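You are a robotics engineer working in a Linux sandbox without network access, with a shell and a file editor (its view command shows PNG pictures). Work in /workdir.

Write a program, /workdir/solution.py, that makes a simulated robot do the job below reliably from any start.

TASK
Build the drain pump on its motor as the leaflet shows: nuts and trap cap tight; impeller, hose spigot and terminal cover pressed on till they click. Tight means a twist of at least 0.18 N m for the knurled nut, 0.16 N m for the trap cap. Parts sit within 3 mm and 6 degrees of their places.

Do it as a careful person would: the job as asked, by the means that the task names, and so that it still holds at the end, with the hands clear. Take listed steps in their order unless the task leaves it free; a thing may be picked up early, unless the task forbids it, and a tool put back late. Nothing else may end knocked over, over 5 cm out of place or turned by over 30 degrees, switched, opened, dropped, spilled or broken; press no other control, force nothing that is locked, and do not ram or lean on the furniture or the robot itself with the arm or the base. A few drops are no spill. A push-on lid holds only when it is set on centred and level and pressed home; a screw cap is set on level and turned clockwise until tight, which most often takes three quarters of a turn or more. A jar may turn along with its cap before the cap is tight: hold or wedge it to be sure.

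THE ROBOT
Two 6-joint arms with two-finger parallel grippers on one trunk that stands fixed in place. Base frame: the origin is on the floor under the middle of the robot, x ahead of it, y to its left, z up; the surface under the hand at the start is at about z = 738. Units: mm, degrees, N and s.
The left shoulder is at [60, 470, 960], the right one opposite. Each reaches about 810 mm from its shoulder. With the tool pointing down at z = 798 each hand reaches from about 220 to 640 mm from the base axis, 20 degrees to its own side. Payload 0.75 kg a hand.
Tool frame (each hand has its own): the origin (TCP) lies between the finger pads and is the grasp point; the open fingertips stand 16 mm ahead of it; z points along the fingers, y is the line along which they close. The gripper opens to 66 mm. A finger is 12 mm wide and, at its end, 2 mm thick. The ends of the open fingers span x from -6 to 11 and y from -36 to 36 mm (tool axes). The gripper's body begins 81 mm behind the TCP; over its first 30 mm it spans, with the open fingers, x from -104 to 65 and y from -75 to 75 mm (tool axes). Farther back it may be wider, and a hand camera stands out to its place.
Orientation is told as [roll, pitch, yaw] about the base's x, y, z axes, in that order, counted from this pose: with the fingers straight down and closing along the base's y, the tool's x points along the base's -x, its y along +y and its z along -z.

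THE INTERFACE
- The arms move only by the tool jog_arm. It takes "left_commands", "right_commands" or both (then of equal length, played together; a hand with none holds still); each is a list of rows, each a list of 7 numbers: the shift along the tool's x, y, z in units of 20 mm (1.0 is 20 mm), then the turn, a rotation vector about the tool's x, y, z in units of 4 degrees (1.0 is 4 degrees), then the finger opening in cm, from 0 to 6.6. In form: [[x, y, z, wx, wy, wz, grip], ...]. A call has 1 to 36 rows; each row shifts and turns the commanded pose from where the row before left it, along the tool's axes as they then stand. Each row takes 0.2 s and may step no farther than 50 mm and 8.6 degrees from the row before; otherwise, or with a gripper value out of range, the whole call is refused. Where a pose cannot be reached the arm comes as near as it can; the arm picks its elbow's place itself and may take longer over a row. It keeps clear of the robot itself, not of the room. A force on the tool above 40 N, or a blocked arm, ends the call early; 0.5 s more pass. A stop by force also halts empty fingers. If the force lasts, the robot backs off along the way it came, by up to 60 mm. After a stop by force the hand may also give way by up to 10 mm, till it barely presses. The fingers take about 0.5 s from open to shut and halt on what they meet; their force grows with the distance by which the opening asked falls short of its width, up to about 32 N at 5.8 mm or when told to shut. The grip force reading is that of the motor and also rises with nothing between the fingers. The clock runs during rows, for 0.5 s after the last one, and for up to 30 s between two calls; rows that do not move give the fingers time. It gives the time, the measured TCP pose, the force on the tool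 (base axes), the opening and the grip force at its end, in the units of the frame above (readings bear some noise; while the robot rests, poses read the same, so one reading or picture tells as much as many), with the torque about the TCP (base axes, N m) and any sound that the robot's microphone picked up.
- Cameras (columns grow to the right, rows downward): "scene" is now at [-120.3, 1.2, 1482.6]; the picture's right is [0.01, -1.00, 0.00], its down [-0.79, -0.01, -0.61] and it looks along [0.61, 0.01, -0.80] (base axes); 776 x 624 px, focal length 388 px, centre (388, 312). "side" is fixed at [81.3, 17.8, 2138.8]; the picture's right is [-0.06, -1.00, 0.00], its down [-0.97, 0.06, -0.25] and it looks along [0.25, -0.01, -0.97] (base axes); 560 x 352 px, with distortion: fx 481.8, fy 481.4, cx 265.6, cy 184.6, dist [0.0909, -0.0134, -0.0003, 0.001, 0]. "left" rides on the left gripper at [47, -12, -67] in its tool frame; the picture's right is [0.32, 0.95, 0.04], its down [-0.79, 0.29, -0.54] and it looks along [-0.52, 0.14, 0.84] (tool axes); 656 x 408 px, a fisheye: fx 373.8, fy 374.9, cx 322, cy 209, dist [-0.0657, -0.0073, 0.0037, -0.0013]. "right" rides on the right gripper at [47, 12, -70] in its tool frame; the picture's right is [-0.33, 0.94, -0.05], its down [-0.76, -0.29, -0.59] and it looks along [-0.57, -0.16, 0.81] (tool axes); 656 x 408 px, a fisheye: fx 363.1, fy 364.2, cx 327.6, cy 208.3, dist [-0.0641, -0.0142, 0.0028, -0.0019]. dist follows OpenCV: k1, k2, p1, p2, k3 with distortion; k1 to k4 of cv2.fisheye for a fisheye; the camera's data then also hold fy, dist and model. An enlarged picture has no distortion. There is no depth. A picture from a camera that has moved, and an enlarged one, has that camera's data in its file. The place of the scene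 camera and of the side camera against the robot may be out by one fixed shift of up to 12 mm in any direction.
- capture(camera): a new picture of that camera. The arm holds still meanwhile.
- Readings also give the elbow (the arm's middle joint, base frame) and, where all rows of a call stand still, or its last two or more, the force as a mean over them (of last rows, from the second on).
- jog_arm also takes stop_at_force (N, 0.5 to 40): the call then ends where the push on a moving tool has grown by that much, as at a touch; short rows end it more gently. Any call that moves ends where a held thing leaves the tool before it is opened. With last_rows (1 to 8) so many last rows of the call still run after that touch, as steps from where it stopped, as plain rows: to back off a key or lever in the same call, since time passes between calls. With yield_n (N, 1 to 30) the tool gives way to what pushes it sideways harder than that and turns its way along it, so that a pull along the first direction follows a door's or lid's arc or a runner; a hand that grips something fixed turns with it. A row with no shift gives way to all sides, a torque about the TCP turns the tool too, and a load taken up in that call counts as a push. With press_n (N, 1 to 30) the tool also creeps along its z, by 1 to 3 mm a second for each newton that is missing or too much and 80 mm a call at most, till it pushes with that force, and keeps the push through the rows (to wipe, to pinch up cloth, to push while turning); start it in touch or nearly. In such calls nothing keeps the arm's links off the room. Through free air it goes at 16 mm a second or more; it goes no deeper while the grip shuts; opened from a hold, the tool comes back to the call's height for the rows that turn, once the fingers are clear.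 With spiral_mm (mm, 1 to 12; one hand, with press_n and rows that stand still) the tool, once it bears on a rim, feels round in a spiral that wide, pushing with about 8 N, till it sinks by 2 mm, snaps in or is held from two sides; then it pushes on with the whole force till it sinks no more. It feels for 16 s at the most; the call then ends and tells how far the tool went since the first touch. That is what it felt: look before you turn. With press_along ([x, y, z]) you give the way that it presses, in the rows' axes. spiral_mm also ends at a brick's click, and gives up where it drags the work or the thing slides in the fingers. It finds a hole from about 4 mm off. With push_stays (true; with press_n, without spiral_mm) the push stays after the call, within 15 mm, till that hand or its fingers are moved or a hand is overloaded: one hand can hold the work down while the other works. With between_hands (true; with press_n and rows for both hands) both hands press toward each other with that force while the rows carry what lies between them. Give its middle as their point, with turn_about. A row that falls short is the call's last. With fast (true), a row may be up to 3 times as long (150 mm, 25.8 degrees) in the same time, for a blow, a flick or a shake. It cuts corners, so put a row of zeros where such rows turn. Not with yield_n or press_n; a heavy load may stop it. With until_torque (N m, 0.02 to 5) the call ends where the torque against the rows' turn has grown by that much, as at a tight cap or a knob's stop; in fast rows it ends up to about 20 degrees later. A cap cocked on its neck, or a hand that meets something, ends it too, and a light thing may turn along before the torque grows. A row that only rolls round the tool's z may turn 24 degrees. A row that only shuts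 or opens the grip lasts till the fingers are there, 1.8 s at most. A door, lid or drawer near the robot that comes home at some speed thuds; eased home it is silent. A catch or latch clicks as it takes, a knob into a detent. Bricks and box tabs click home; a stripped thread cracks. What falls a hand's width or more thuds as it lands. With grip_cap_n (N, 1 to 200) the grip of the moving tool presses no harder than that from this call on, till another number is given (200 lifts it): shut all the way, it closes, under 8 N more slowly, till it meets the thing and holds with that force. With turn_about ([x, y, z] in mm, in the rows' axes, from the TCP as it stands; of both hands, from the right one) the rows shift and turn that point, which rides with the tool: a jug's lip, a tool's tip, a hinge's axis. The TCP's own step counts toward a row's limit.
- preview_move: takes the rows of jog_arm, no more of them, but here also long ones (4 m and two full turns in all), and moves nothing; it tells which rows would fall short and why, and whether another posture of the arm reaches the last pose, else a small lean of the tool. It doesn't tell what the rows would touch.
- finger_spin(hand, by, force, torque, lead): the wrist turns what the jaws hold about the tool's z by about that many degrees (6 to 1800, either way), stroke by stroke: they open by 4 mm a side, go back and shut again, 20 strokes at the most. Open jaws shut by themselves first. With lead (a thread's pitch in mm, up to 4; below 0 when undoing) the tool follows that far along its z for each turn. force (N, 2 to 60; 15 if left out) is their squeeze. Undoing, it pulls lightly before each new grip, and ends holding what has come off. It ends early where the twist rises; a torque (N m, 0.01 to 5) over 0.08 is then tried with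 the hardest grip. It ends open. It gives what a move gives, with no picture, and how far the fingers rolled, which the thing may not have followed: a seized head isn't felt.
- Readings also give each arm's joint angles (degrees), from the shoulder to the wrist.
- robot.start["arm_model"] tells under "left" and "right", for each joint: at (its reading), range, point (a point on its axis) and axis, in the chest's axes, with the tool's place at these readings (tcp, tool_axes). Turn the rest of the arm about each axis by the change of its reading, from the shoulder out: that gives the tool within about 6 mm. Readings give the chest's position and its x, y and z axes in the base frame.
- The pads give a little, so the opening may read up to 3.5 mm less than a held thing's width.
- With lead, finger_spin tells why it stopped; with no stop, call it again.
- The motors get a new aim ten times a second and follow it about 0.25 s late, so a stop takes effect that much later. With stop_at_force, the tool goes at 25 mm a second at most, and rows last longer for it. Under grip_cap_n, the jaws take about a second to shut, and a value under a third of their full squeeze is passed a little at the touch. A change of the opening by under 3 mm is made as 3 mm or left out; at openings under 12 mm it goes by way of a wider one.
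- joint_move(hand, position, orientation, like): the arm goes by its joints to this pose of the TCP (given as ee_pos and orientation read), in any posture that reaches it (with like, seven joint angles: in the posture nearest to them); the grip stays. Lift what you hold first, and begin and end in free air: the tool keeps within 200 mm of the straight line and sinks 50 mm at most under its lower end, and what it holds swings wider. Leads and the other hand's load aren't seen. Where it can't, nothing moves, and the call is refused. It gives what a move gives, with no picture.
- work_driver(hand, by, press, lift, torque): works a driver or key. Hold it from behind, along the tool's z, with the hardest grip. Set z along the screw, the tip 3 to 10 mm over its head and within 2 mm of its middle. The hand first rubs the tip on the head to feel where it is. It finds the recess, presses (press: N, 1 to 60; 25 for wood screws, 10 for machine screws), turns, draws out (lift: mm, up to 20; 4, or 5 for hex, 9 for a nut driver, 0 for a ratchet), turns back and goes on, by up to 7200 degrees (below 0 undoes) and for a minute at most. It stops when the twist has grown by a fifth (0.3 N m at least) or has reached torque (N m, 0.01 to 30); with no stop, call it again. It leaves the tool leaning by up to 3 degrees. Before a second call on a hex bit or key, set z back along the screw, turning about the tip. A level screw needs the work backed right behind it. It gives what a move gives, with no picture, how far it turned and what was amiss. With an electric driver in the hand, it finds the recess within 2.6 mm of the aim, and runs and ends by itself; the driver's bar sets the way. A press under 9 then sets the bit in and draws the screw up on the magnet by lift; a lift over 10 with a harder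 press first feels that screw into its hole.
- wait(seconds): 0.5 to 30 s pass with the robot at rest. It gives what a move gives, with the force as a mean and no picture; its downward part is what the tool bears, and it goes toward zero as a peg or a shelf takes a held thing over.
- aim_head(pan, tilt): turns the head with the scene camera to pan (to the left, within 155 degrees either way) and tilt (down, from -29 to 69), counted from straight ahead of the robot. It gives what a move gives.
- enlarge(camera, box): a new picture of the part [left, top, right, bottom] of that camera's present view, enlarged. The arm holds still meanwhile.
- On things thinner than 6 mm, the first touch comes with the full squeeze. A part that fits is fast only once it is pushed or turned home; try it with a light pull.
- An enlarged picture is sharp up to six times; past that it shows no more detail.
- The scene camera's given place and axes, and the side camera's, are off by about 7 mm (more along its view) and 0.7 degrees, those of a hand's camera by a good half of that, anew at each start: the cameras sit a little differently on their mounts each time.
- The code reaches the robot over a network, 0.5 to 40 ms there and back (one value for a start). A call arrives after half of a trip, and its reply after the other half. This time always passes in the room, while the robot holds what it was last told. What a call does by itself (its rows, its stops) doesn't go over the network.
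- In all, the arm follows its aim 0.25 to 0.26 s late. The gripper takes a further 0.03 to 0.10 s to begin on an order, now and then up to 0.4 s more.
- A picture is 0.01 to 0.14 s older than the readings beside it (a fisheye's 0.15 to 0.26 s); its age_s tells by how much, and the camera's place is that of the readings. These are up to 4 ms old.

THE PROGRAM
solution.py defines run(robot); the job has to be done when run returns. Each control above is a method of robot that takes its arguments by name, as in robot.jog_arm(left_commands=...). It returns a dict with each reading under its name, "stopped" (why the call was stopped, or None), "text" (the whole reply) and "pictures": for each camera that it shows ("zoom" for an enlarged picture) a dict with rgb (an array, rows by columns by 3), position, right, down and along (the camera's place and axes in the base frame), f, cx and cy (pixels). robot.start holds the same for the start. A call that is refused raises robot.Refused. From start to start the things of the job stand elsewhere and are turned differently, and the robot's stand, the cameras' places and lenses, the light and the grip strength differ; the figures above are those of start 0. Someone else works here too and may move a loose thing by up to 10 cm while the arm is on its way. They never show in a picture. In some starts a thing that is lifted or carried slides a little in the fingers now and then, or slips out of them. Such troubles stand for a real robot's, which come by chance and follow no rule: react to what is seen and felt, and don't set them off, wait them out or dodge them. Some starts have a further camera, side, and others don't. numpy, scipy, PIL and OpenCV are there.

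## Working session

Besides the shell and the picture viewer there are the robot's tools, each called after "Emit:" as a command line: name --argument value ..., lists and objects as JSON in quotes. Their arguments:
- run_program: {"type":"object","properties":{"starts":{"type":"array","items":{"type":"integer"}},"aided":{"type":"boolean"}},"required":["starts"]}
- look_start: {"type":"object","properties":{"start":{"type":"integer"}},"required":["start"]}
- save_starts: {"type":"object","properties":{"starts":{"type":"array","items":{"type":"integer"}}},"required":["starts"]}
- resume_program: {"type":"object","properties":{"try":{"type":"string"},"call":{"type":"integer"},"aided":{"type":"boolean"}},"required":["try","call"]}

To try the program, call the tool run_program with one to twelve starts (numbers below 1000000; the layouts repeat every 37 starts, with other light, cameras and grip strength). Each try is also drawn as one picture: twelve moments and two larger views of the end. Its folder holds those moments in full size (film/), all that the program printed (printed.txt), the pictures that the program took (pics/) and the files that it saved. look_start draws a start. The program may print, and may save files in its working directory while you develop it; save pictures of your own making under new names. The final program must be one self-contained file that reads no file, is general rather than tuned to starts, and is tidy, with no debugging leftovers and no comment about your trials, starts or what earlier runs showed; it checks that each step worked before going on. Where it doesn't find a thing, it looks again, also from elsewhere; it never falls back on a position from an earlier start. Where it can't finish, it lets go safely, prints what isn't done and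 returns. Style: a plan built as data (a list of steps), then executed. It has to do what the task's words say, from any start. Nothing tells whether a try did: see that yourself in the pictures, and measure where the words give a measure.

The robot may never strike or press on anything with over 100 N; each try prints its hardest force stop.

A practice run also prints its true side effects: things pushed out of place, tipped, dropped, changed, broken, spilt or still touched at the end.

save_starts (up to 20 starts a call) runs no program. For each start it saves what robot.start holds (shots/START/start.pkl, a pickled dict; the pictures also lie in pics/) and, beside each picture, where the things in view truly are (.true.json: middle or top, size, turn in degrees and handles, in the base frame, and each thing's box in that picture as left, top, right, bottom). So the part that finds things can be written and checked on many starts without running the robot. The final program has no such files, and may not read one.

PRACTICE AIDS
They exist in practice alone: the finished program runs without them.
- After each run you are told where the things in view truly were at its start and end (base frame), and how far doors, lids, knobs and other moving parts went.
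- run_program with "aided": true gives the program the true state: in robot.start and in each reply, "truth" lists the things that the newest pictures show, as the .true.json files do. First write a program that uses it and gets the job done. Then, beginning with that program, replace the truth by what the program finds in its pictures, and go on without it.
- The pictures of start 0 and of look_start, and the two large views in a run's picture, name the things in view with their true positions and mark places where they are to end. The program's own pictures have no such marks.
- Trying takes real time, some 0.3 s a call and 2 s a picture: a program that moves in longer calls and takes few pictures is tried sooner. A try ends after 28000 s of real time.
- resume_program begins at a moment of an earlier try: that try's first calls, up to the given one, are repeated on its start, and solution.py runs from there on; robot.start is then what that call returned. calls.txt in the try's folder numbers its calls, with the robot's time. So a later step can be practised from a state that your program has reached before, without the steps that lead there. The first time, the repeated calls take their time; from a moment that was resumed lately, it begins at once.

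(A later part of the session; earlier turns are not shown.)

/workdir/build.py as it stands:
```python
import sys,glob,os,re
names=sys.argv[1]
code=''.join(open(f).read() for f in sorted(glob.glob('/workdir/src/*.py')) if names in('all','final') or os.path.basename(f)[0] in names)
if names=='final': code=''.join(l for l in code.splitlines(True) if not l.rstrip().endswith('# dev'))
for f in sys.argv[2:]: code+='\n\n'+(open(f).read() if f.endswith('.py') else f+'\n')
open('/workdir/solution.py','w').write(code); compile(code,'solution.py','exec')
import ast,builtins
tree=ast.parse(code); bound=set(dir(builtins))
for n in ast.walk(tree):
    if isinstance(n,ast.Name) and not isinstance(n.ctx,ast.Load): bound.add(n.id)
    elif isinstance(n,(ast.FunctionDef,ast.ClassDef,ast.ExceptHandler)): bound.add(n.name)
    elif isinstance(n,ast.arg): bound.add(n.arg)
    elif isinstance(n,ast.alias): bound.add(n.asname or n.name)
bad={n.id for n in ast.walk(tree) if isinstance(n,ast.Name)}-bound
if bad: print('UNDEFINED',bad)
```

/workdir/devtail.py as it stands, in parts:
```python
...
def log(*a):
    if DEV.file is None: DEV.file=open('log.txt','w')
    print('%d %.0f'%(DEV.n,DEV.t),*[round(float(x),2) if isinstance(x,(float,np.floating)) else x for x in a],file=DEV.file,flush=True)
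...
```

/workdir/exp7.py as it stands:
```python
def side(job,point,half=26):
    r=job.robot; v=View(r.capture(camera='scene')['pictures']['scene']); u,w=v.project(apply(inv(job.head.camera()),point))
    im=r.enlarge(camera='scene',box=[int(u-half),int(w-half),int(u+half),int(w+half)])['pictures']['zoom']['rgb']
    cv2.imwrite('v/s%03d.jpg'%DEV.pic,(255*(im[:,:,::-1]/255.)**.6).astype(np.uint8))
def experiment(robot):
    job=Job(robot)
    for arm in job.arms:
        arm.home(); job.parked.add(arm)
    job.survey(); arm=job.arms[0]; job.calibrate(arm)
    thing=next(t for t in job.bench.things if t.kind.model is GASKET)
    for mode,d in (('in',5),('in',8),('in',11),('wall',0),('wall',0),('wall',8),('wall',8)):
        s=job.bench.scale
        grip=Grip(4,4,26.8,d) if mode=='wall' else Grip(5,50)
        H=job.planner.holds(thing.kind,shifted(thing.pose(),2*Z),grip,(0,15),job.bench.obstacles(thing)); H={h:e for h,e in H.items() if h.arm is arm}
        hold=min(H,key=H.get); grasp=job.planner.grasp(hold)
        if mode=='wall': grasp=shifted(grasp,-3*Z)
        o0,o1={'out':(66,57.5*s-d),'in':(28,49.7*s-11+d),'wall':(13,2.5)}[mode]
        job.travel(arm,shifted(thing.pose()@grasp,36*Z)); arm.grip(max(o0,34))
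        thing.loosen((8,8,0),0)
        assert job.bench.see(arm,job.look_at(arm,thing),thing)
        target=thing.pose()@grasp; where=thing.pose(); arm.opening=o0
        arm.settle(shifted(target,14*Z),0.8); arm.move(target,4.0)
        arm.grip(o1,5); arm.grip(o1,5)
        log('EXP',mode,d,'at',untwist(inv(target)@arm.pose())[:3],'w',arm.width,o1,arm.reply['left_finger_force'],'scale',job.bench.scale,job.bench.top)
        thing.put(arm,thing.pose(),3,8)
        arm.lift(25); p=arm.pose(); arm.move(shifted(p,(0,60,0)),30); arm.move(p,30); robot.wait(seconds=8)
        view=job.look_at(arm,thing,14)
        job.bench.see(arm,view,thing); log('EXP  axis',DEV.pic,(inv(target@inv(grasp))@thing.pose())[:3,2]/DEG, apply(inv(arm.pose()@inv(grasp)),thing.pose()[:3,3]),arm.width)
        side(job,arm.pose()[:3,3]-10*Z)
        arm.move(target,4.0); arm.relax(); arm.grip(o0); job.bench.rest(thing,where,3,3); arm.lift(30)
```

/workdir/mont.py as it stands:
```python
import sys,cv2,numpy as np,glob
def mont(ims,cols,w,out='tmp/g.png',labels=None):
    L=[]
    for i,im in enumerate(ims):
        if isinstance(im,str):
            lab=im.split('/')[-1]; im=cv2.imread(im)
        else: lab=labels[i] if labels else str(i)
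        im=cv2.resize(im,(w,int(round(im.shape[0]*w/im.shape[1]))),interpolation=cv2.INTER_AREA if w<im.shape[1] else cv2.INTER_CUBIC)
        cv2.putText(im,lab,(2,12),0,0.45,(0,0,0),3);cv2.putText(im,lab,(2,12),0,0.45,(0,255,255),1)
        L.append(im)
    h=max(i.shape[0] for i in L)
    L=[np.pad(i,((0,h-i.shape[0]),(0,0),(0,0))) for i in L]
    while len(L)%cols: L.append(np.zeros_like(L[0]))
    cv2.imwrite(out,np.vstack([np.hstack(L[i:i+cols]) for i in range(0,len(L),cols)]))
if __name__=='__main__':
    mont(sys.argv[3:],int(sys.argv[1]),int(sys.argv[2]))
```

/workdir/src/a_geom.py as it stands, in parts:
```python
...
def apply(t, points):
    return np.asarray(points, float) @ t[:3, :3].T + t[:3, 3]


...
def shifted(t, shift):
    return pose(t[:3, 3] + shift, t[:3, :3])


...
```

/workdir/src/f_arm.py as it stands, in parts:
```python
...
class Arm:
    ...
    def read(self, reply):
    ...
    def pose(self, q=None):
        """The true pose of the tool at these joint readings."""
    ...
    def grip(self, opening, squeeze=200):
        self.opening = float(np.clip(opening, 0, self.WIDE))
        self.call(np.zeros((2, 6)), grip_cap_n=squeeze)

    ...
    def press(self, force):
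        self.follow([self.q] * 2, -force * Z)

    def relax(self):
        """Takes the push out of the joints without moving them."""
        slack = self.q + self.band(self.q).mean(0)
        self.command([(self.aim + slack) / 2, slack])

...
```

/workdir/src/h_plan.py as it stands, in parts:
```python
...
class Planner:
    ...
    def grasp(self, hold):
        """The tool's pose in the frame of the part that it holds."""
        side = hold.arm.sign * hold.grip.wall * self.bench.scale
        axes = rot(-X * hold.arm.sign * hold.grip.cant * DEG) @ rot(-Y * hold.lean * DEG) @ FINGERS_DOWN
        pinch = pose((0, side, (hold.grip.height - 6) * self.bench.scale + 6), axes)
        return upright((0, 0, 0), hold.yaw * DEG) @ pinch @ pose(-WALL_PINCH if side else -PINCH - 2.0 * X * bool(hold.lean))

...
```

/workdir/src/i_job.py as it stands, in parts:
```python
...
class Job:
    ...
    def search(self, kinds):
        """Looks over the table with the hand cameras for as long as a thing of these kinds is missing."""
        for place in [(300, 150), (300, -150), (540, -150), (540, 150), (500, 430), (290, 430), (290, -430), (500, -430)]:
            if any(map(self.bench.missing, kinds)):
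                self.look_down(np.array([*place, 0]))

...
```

View /workdir/tmp/g.png

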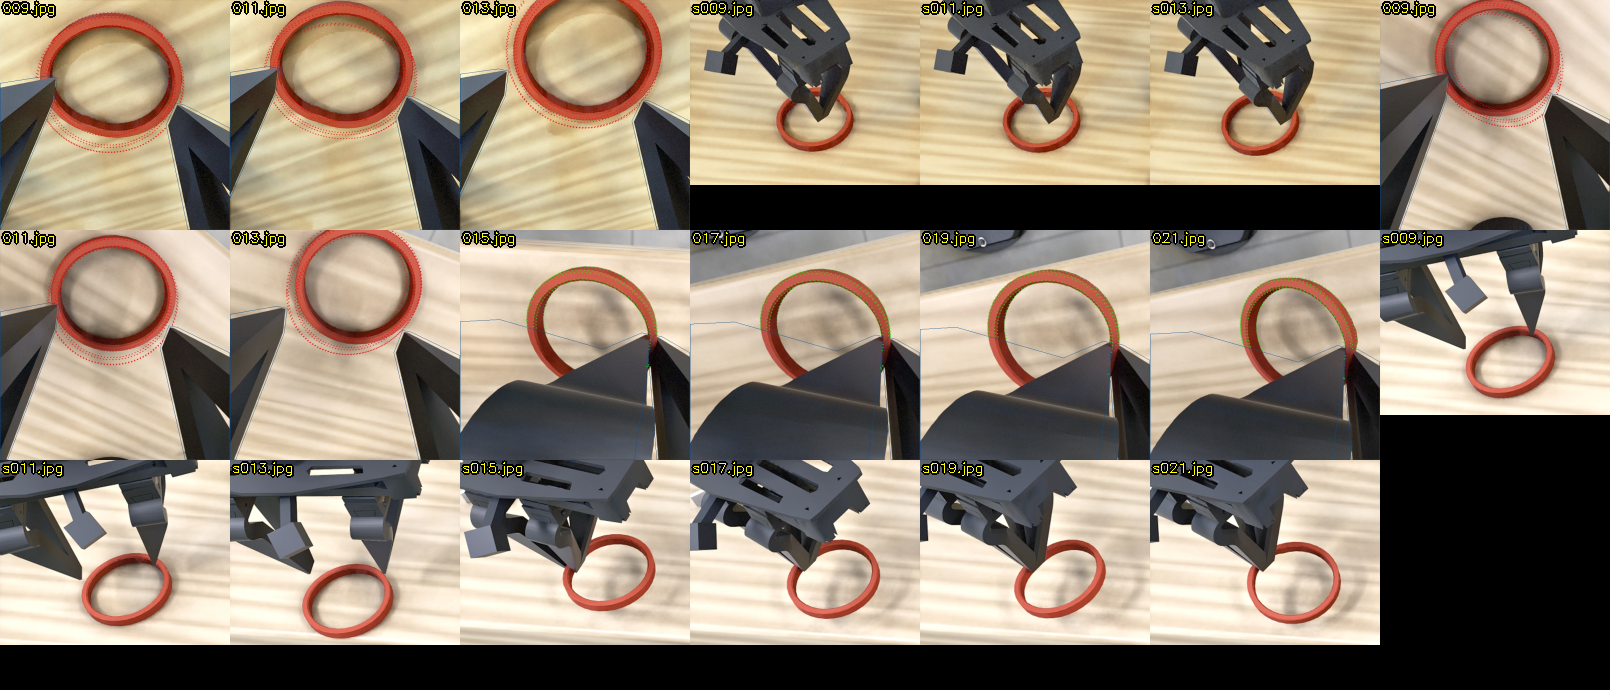

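```bash
cd /workdir && python - <<'E'
s=open('exp7.py').read()
s=s.replace("(('in',5),('in',8),('in',11),('wall',0),('wall',0),('wall',8),('wall',8))","(('out',5),('out',5),('out',7),('out',7),('out',3.5),('out',9),('wall',0),('wall',0))")
s=s.replace("if mode=='wall': grasp=shifted(grasp,-3*Z)","if mode=='wall': grasp=shifted(grasp,-3*Z)\n        else: grasp=grasp@pose((-3.3,0,0))")
s=s.replace("'wall':(13,2.5)","'wall':(13,2.9*s)")
s=s.replace("        arm.grip(o1,5); arm.grip(o1,5)\n","""        T=[apply(arm.pose(),16*Z)[2]-job.bench.top]
        for f in (1.5,3): arm.press(f); T.append(apply(arm.pose(),16*Z)[2]-job.bench.top)
        arm.relax(); T.append(apply(arm.pose(),16*Z)[2]-job.bench.top); log('EXP touch',np.array(T))
        arm.grip(o1,3); arm.grip(o1,3)
""")
s=s.replace("        side(job","        if 0: side(job")
open('exp7.py','w').write(s)
E
python build.py all devtail.py exp7.py "run=guarded(spied(experiment))"
```

```text
(no output)
```

Emit:
run_program --starts '[2,19,10]' --aided true

```text
start 2: the program ran to its end; ended at 317 s after 206 calls; force stops 0; side effects: none; picture: runs/044_start2/film.png
truly, at the start (base frame, mm): pump motor middle [366.0, -43.0, 806.0], turned 87.0 degrees; magnet rotor middle [317.0, 391.0, 778.0], turned 15.0 degrees; shaft seal middle [345.0, -280.0, 752.0]; gasket ring middle [475.0, 308.0, 747.0]; pump housing middle [489.0, 125.0, 785.0], turned 82.0 degrees; check valve middle [366.0, 96.0, 758.0], turned -90.0 degrees; coin strainer middle [572.0, -119.0, 765.0], turned -45.0 degrees; impeller middle [342.0, -441.0, 755.0], turned 41.0 degrees; knurled nut middle [451.0, 443.0, 752.0], turned 34.0 degrees; knurled nut middle [403.0, 191.0, 752.0], turned 102.0 degrees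; knurled nut middle [231.0, -289.0, 752.0], turned -34.0 degrees; hose spigot middle [244.0, -339.0, 761.0], turned -176.0 degrees; trap cap middle [558.0, -414.0, 759.0], turned 13.0 degrees; terminal cover middle [417.0, -258.0, 754.0], turned 31.0 degrees; rotor block middle [331.0, 216.0, 754.0], turned -129.0 degrees
truly, at the end (base frame, mm): pump motor middle [366.0, -43.0, 806.0], turned 87.0 degrees; magnet rotor middle [317.0, 391.0, 778.0], turned 15.0 degrees; shaft seal middle [345.0, -280.0, 752.0]; gasket ring middle [483.0, 310.0, 747.0]; pump housing middle [489.0, 125.0, 785.0], turned 82.0 degrees; check valve middle [366.0, 96.0, 758.0], turned -90.0 degrees; coin strainer middle [572.0, -119.0, 765.0], turned -45.0 degrees; impeller middle [342.0, -441.0, 755.0], turned 41.0 degrees; knurled nut middle [451.0, 443.0, 752.0], turned 34.0 degrees; knurled nut middle [403.0, 191.0, 752.0], turned 102.0 degrees; knurled nut middle [231.0, -289.0, 752.0], turned -34.0 degrees; hose spigot middle [244.0, -339.0, 761.0], turned -176.0 degrees; trap cap middle [558.0, -414.0, 759.0], turned 13.0 degrees; terminal cover middle [417.0, -258.0, 754.0], turned 31.0 degrees; rotor block middle [331.0, 216.0, 754.0], turned -129.0 degrees; grease can middle [779.0, 403.0, 819.0], turned -130.0 degrees

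start 19: the program ran to its end; ended at 302 s after 200 calls; force stops 0; side effects: none; picture: runs/044_start19/film.png
truly, at the start (base frame, mm): pump motor middle [560.0, 68.0, 784.0], turned 44.0 degrees; magnet rotor middle [351.0, -122.0, 761.0], turned 150.0 degrees; shaft seal middle [416.0, -233.0, 738.0]; gasket ring middle [400.0, 375.0, 734.0]; pump housing middle [652.0, 287.0, 766.0], turned 53.0 degrees; check valve middle [321.0, -388.0, 743.0], turned -172.0 degrees; coin strainer middle [633.0, -419.0, 749.0], turned -57.0 degrees; impeller middle [449.0, 498.0, 741.0], turned 126.0 degrees; knurled nut middle [412.0, -22.0, 738.0], turned -128.0 degrees; knurled nut middle [356.0, -290.0, 738.0], turned -99.0 degrees; knurled nut middle [513.0, -211.0, 738.0], turned -50.0 degrees; hose spigot middle [535.0, -148.0, 746.0], turned 67.0 degrees; trap cap middle [511.0, 443.0, 744.0], turned -89.0 degrees; terminal cover middle [460.0, -203.0, 740.0], turned 161.0 degrees; rotor block middle [428.0, 196.0, 759.0], turned -120.0 degrees
truly, at the end (base frame, mm): pump motor middle [560.0, 68.0, 784.0], turned 44.0 degrees; magnet rotor middle [351.0, -122.0, 761.0], turned 150.0 degrees; shaft seal middle [416.0, -233.0, 738.0]; gasket ring middle [380.0, 405.0, 734.0]; pump housing middle [652.0, 287.0, 766.0], turned 53.0 degrees; check valve middle [321.0, -388.0, 743.0], turned -172.0 degrees; coin strainer middle [633.0, -419.0, 749.0], turned -57.0 degrees; impeller middle [449.0, 498.0, 741.0], turned 126.0 degrees; knurled nut middle [412.0, -22.0, 738.0], turned -128.0 degrees; knurled nut middle [356.0, -290.0, 738.0], turned -99.0 degrees; knurled nut middle [513.0, -211.0, 738.0], turned -50.0 degrees; hose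 spigot middle [535.0, -148.0, 746.0], turned 67.0 degrees; trap cap middle [511.0, 443.0, 744.0], turned -89.0 degrees; terminal cover middle [460.0, -203.0, 740.0], turned 161.0 degrees; rotor block middle [428.0, 196.0, 759.0], turned -120.0 degrees

start 10: the program ran to its end; ended at 322 s after 201 calls; force stops 0; side effects: none; picture: runs/044_start10/film.png
truly, at the start (base frame, mm): pump motor middle [493.0, 59.0, 800.0], turned 85.0 degrees; magnet rotor middle [389.0, 615.0, 774.0], turned -77.0 degrees; shaft seal middle [286.0, 569.0, 749.0]; gasket ring middle [567.0, 473.0, 744.0]; pump housing middle [537.0, 327.0, 780.0], turned 94.0 degrees; check valve middle [339.0, 462.0, 754.0], turned -115.0 degrees; coin strainer middle [348.0, -236.0, 761.0], turned -136.0 degrees; impeller middle [584.0, 200.0, 752.0], turned 10.0 degrees; knurled nut middle [443.0, 210.0, 749.0], turned -63.0 degrees; knurled nut middle [326.0, 92.0, 749.0], turned -79.0 degrees; knurled nut middle [330.0, 14.0, 749.0], turned 24.0 degrees; hose spigot middle [519.0, -92.0, 758.0], turned 142.0 degrees; trap cap middle [378.0, -114.0, 756.0], turned -101.0 degrees; terminal cover middle [416.0, -188.0, 751.0], turned -10.0 degrees; rotor block middle [370.0, 314.0, 751.0], turned -44.0 degrees
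truly, at the end (base frame, mm): pump motor middle [493.0, 59.0, 800.0], turned 85.0 degrees; magnet rotor middle [389.0, 615.0, 774.0], turned -77.0 degrees; shaft seal middle [286.0, 569.0, 749.0]; gasket ring middle [596.0, 495.0, 744.0]; pump housing middle [537.0, 327.0, 780.0], turned 94.0 degrees; check valve middle [339.0, 462.0, 754.0], turned -115.0 degrees; coin strainer middle [348.0, -236.0, 761.0], turned -136.0 degrees; impeller middle [584.0, 200.0, 752.0], turned 10.0 degrees; knurled nut middle [443.0, 210.0, 749.0], turned -63.0 degrees; knurled nut middle [326.0, 92.0, 749.0], turned -79.0 degrees; knurled nut middle [330.0, 14.0, 749.0], turned 24.0 degrees; hose spigot middle [519.0, -92.0, 758.0], turned 142.0 degrees; trap cap middle [378.0, -114.0, 756.0], turned -101.0 degrees; terminal cover middle [416.0, -188.0, 751.0], turned -10.0 degrees; grease can middle [762.0, 647.0, 817.0], turned -49.0 degrees; rotor block middle [370.0, 314.0, 751.0], turned -44.0 degrees
```

```bash
cd /workdir && grep -h -E "EXP|Trace|Error|Trouble|!" runs/044_start{2,19,10}/log.txt | cut -d' ' -f4- | cut -c1-150| tr -s ' ' | paste - - -; python mont.py 8 200 $(for s in 2 19 10; do for i in 09 11 13 15 17 19 21 23; do ls runs/044_start$s/v/0$i.jpg 2>/dev/null; done; done)
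```

```text
touch [-0.93 -3.61 -3.83 -3.83]	out 5 at [ 1.19 -0.14 2.65] w 56.8 57.22 1.3 scale 1.08 743.32	 axis 9 [-9.34 6.31 56.18] [ 1.27 -0.24 -3.14] 56.4
touch [-1.44 -3.03 -3.02 -3.03]	out 5 at [2.66 0.26 1.54] w 56.8 57.23 0.4 scale 1.08 743.22	 axis 11 [-9.24 4.84 56.34] [ 2.04 -1.18 -3.62] 56.6
touch [-2.15 -2.65 -2.75 -2.66]	out 7 at [0.73 1.02 1.04] w 53.4 55.22 0.2 scale 1.08 743.09	 axis 13 [-1.61 13.15 55.74] [-0.64 0.05 -5.51] 55.1
touch [-1.74 -2.53 -2.55 -2.55]	out 7 at [0.42 1.12 0.46] w 54.4 55.21 0.1 scale 1.08 743.12	 axis 15 [-1.74 14.66 55.36] [-1.41 1.1 -6.15] 54.4
touch [-1.91 -2.41 -2.41 -1.91]	out 3.5 at [-0.26 -0.09 -0.35] w 59.5 58.69 0.2 scale 1.08 743.13	 axis 17 [-0.05 0.01 57.3 ] [-0.12 0.23 -0.35] 59.5
touch [-2.1 -2.11 -2.42 -2.23]	out 9 at [-0.35 0.5 -0.03] w 51.9 53.24 0.1 scale 1.08 743.01	 axis 19 [-0.2 0.01 57.3 ] [-0.63 -0.09 -0.02] 53.4
touch [-1.06 -2.23 -2.24 -2.04]	wall 0 at [ 1.22 0.02 -0.31] w 2.6 3.14 0.6 scale 1.08 742.78	 axis 21 [-9.62 -4.78 56.28] [ 0.21 2.41 -5.56] 2.7
touch [-1.59 -1.7 -1.7 -1.6 ]	wall 0 at [ 0.57 1.4 -0.96] w 3.2 3.14 0.2 scale 1.08 742.67	 axis 23 [ -0.86 -10.54 56.31] [-1.71 1.93 -6.01] 3.2
touch [-1.56 -3.56 -3.68 -3.59]	out 5 at [1.11 2.77 2.74] w 61.2 48.88 2.5 scale 0.94 735.08	 axis 9 [ 0.46 -0.09 57.29] [ 1.85 -2.34 2.72] 50.2
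touch [-1.34 -3.46 -4.06 -4.05]	out 5 at [ 0.54 -0.24 3.01] w 49.0 48.93 0.2 scale 0.94 735.51	 axis 11 [-11.44 2.15 56.1 ] [ 1.29 0.53 -0.67] 49.0
touch [-2.12 -3.53 -3.74 -3.64]	out 7 at [0.26 0.67 2.42] w 47.1 46.8 0.3 scale 0.94 734.5	 axis 13 [-10.92 12.33 54.88] [ 0.52 0.16 -0.2 ] 47.1
touch [-2.29 -3.29 -3.4 -3.3 ]	out 7 at [1.12 0.58 2.06] w 46.0 46.84 0.2 scale 0.94 733.39	 axis 15 [-12.14 15.55 53.79] [ 0.54 0.2 -0.3 ] 45.6
touch [-2.12 -2.93 -3.03 -2.83]	out 3.5 at [2.47 1.03 1.47] w 51.3 50.37 0.1 scale 0.94 732.23	 axis 17 [-5.64 4.76 56.82] [ 0.5 -0.31 -4.58] 50.2
touch [-1.84 -3.05 -3.15 -3.04]	out 9 at [1.73 1.97 1.23] w 43.3 44.88 1.0 scale 0.94 732.05	 axis 19 [-13.1 15.71 53.52] [ 1.19 0.17 -1.02] 45.2
touch [-1.35 -2.37 -2.78 -2.78]	wall 0 at [0.7 0.23 1.1 ] w 2.3 2.72 1.0 scale 0.94 730.83	 axis 21 [-0.12 -1.99 57.26] [-0.94 1.84 -2.4 ] 2.3
touch [-1.79 -2.53 -2.53 -2.43]	wall 0 at [2.02 0.08 0.73] w 2.3 2.72 0.7 scale 0.94 730.07	 axis 23 [-0.3 -2.06 57.26] [-0.85 1.66 -2.82] 2.3
touch [-0.56 -3.83 -4.13 -3.83]	out 5 at [1. 1.53 2.83] w 54.0 54.2 0.7 scale 1.03 740.72	 axis 9 [-11.59 -3.8 55.98] [ 1.11 1.08 -2.67] 53.6
touch [-3.15 -3.66 -3.66 -3.36]	out 5 at [-0.54 0.61 2.01] w 53.6 54.2 1.7 scale 1.03 740.6	 axis 11 [-17.82 -3.5 54.34] [ 0.84 -0.94 -2.23] 52.8
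touch [-2.7 -3.02 -3.33 -2.94]	out 7 at [0.72 0.13 1. ] w 50.8 52.19 0.7 scale 1.03 740.53	 axis 13 [-0.26 -0.3 57.29] [0.28 0.64 1.01] 50.8
touch [-1.43 -2.44 -2.66 -2.16]	out 7 at [-0.35 0.22 0.5 ] w 50.8 52.2 0.2 scale 1.03 740.31	 axis 15 [-0.32 -0.15 57.29] [ 0.07 -0.38 0.5 ] 50.8
touch [0.46 0.26 0.06 0.45]	out 3.5 at [ 0.5 0.69 -0.89] w 55.6 55.72 0.1 scale 1.03 740.05	 axis 17 [-14.01 0.56 55.55] [ 2.75 0.42 -4.34] 55.6
touch [-1.25 -1.58 -1.68 -0.1 ]	out 9 at [ 0.12 -2.03 -1.89] w 50.0 50.19 0.3 scale 1.03 740.15	 axis 19 [ 0.04 -0.07 57.3 ] [-2.07 -0.4 -1.89] 49.6
touch [-1.45 -1.57 -1.67 -1.37]	wall 0 at [-1.55 0.25 -0.56] w 4.0 2.99 0.6 scale 1.03 740.29	 axis 21 [-6.75 3.54 56.79] [ -8.58 -0.57 -13.09] 3.6
touch [-1.56 -1.68 -1.78 -1.59]	wall 0 at [-1.43 -0.72 -0.72] w 3.6 2.98 0.8 scale 1.03 740.75	 axis 23 [-11.79 -0.35 56.07] [ -4.8 6.27 -11.65] 3.2
```

View /workdir/tmp/g.png

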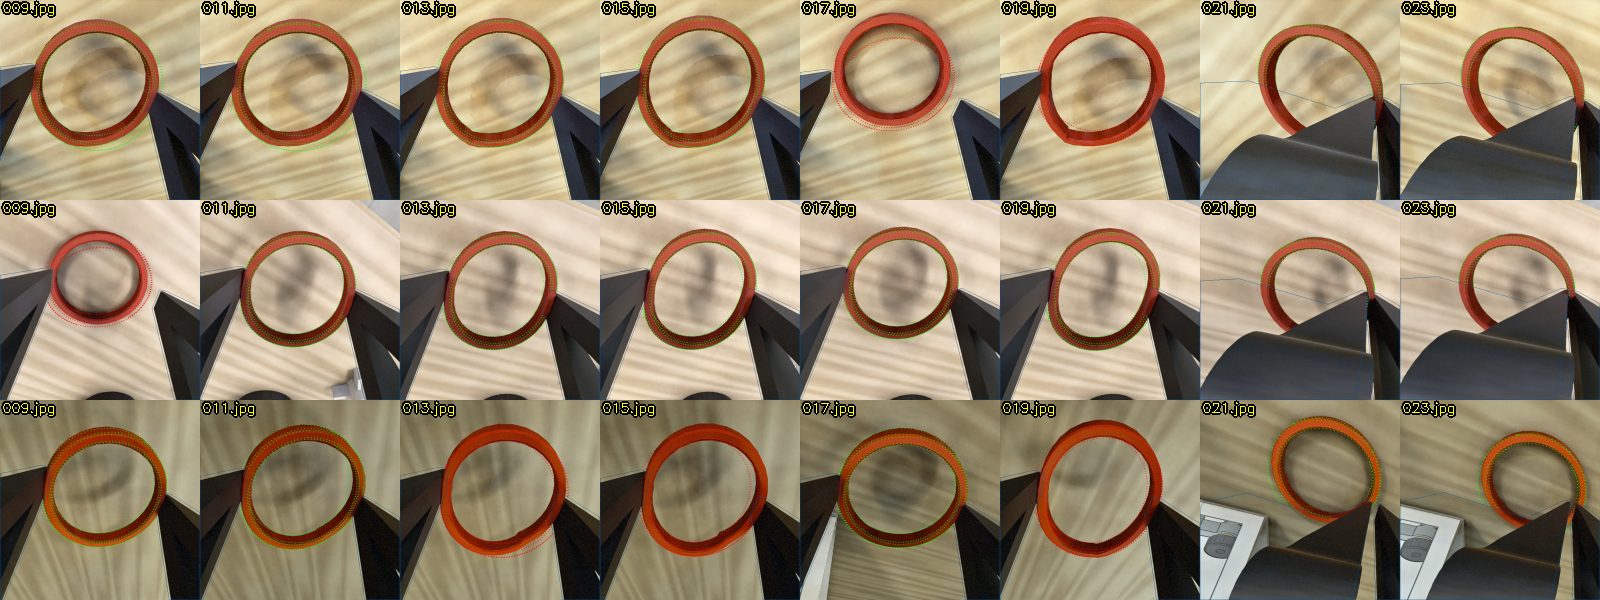

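```bash
cd /workdir && cat > rng.py <<'E'
import re,sys,glob,collections,numpy as np
D=collections.defaultdict(list)
for f in sum([glob.glob(f'runs/{r}_*/log.txt') for r in sys.argv[1:]],[]):
    for l in open(f):
        m=re.search(r'see \d+ (.*) ok ([\d.]+) (\d+) \[(.*)\] range (\S+) (\w+) (\d+)',l)
        if m:
            d=int(m[7]); D[m[1],m[6],'head' if d>600 else 'far' if d>240 else 'near'].append((float(m[5]),float(m[2]),d))
for k in sorted(D):
    a=np.array(D[k]); print('%-15s %-6s %-5s n=%3d range %.2f +- %.2f  support %.2f (min %.2f) d=%d'%(*k,len(a),np.median(a[:,0]),a[:,0].std(),np.median(a[:,1]),a[:,1].min(),a[:,2].mean()))
E
python rng.py 040 | grep -v head; grep -h "see.*gasket.*Bench 1[0-9][0-9]$" runs/044*/log.txt | cut -c1-110 | tr -s ' ' | awk 'NR%8==1||NR%8==2'
```

```text
check valve     Arm    near  n=  2 range 4.96 +- 1.14  support 0.69 (min 0.68) d=118
check valve     Bench  far   n= 15 range 2.17 +- 0.99  support 0.76 (min 0.49) d=296
check valve     Bench  near  n=  1 range 5.52 +- 0.00  support 0.71 (min 0.71) d=151
check valve     Thing  near  n=  2 range 0.00 +- 0.24  support 0.77 (min 0.76) d=169
coin strainer   Arm    near  n=  3 range 3.85 +- 1.27  support 0.71 (min 0.68) d=125
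coin strainer   Bench  far   n= 12 range 1.82 +- 0.61  support 0.72 (min 0.64) d=279
coin strainer   Bench  near  n=  2 range 5.32 +- 0.19  support 0.62 (min 0.60) d=163
coin strainer   Thing  near  n=  2 range 0.13 +- 0.01  support 0.79 (min 0.73) d=180
gasket ring     Arm    near  n=  8 range 2.29 +- 5.93  support 0.44 (min 0.34) d=112
gasket ring     Bench  far   n= 12 range 0.19 +- 0.53  support 0.79 (min 0.73) d=295
gasket ring     Bench  near  n= 12 range 0.50 +- 0.79  support 0.70 (min 0.61) d=142
gasket ring     Thing  near  n=  5 range -1.86 +- 1.44  support 0.70 (min 0.66) d=176
hose spigot     Arm    near  n=  4 range 2.75 +- 1.06  support 0.72 (min 0.61) d=117
hose spigot     Bench  far   n= 16 range 0.46 +- 0.38  support 0.69 (min 0.52) d=295
hose spigot     Bench  near  n=  5 range 2.87 +- 1.32  support 0.67 (min 0.66) d=176
hose spigot     Thing  near  n=  2 range -0.09 +- 0.21  support 0.69 (min 0.65) d=190
housing         Arm    near  n=  2 range 0.02 +- 0.02  support 0.65 (min 0.64) d=156
housing         Bench  far   n= 11 range 1.16 +- 0.52  support 0.64 (min 0.59) d=277
housing         Bench  near  n=  3 range 1.27 +- 1.24  support 0.62 (min 0.62) d=186
housing         Thing  far   n=  2 range 0.08 +- 0.10  support 0.66 (min 0.64) d=250
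housing         Thing  near  n= 73 range -0.02 +- 0.31  support 0.63 (min 0.52) d=183
impeller        Arm    near  n= 14 range 1.61 +- 1.32  support 0.65 (min 0.53) d=116
impeller        Bench  far   n=  6 range 0.93 +- 0.51  support 0.71 (min 0.60) d=303
impeller        Bench  near  n=  9 range 3.30 +- 0.67  support 0.70 (min 0.65) d=148
impeller        Thing  near  n= 10 range -0.45 +- 0.31  support 0.76 (min 0.68) d=168
knurled nut     Arm    near  n= 14 range 0.62 +- 1.12  support 0.68 (min 0.61) d=110
knurled nut     Bench  far   n= 37 range -1.62 +- 1.20  support 0.78 (min 0.45) d=305
knurled nut     Bench  near  n= 12 range -0.81 +- 1.22  support 0.65 (min 0.55) d=150
knurled nut     Thing  near  n= 42 range -1.66 +- 0.68  support 0.75 (min 0.66) d=117
magnet rotor    Arm    near  n= 13 range 1.99 +- 1.37  support 0.60 (min 0.51) d=138
magnet rotor    Bench  far   n=  1 range 0.40 +- 0.00  support 0.60 (min 0.60) d=329
magnet rotor    Bench  near  n=  9 range 3.58 +- 1.29  support 0.68 (min 0.56) d=180
magnet rotor    Thing  far   n=  2 range -0.67 +- 0.07  support 0.67 (min 0.67) d=244
magnet rotor    Thing  near  n=  8 range -0.86 +- 0.44  support 0.63 (min 0.58) d=202
motor           Bench  far   n=131 range -0.03 +- 0.67  support 0.73 (min 0.62) d=290
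motor           Bench  near  n=104 range -0.11 +- 0.45  support 0.69 (min 0.57) d=214
rotor block     Bench  far   n= 10 range 1.58 +- 0.52  support 0.75 (min 0.61) d=281
shaft seal      Arm    near  n= 11 range 0.99 +- 2.35  support 0.43 (min 0.38) d=107
shaft seal      Bench  far   n=  4 range -0.14 +- 0.35  support 0.68 (min 0.67) d=300
shaft seal      Bench  near  n=  6 range 2.33 +- 1.25  support 0.63 (min 0.58) d=140
shaft seal      Thing  near  n= 10 range -0.75 +- 0.75  support 0.71 (min 0.60) d=170
terminal cover  Arm    near  n=  3 range 2.60 +- 1.10  support 0.76 (min 0.74) d=114
terminal cover  Bench  far   n= 11 range 0.70 +- 0.87  support 0.72 (min 0.58) d=309
terminal cover  Bench  near  n=  2 range 3.01 +- 0.70  support 0.76 (min 0.74) d=150
terminal cover  Thing  near  n=  2 range 0.03 +- 0.04  support 0.81 (min 0.80) d=195
trap cap        Arm    near  n=  3 range 1.00 +- 0.93  support 0.69 (min 0.69) d=111
trap cap        Bench  far   n= 16 range 0.86 +- 0.39  support 0.78 (min 0.67) d=296
trap cap        Bench  near  n=  2 range 3.64 +- 0.12  support 0.67 (min 0.65) d=146
trap cap        Thing  near  n=  6 range -0.02 +- 1.18  support 0.74 (min 0.71) d=131
35 57 see 8 gasket ring ok 0.72 1249 [ 3.7 1.5 -6. -0.6 0.9 -0.2] range 4.91 Bench 131
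56 88 see 10 gasket ring ok 0.73 1261 [ 5.8 2.4 -4.4 -0.2 -0.1 -0.1] range 4.03 Bench 131
35 58 see 8 gasket ring ok 0.69 1171 [ 4.2 0.8 -4.4 0.2 -0.1 -0.2] range 4.17 Bench 137
56 92 see 10 gasket ring ok 0.75 687 [-18.4 33. -4.2 -0.1 -0.6 0.3] range 7.62 Bench 136
35 61 see 8 gasket ring ok 0.68 1357 [ 1.9 1.9 -4.3 -0. -0.3 -0.2] range 3.73 Bench 118
56 91 see 10 gasket ring ok 0.66 1358 [ 1.2 -0.3 -3.5 -1.6 -0.4 0. ] range 3.23 Bench 118
```

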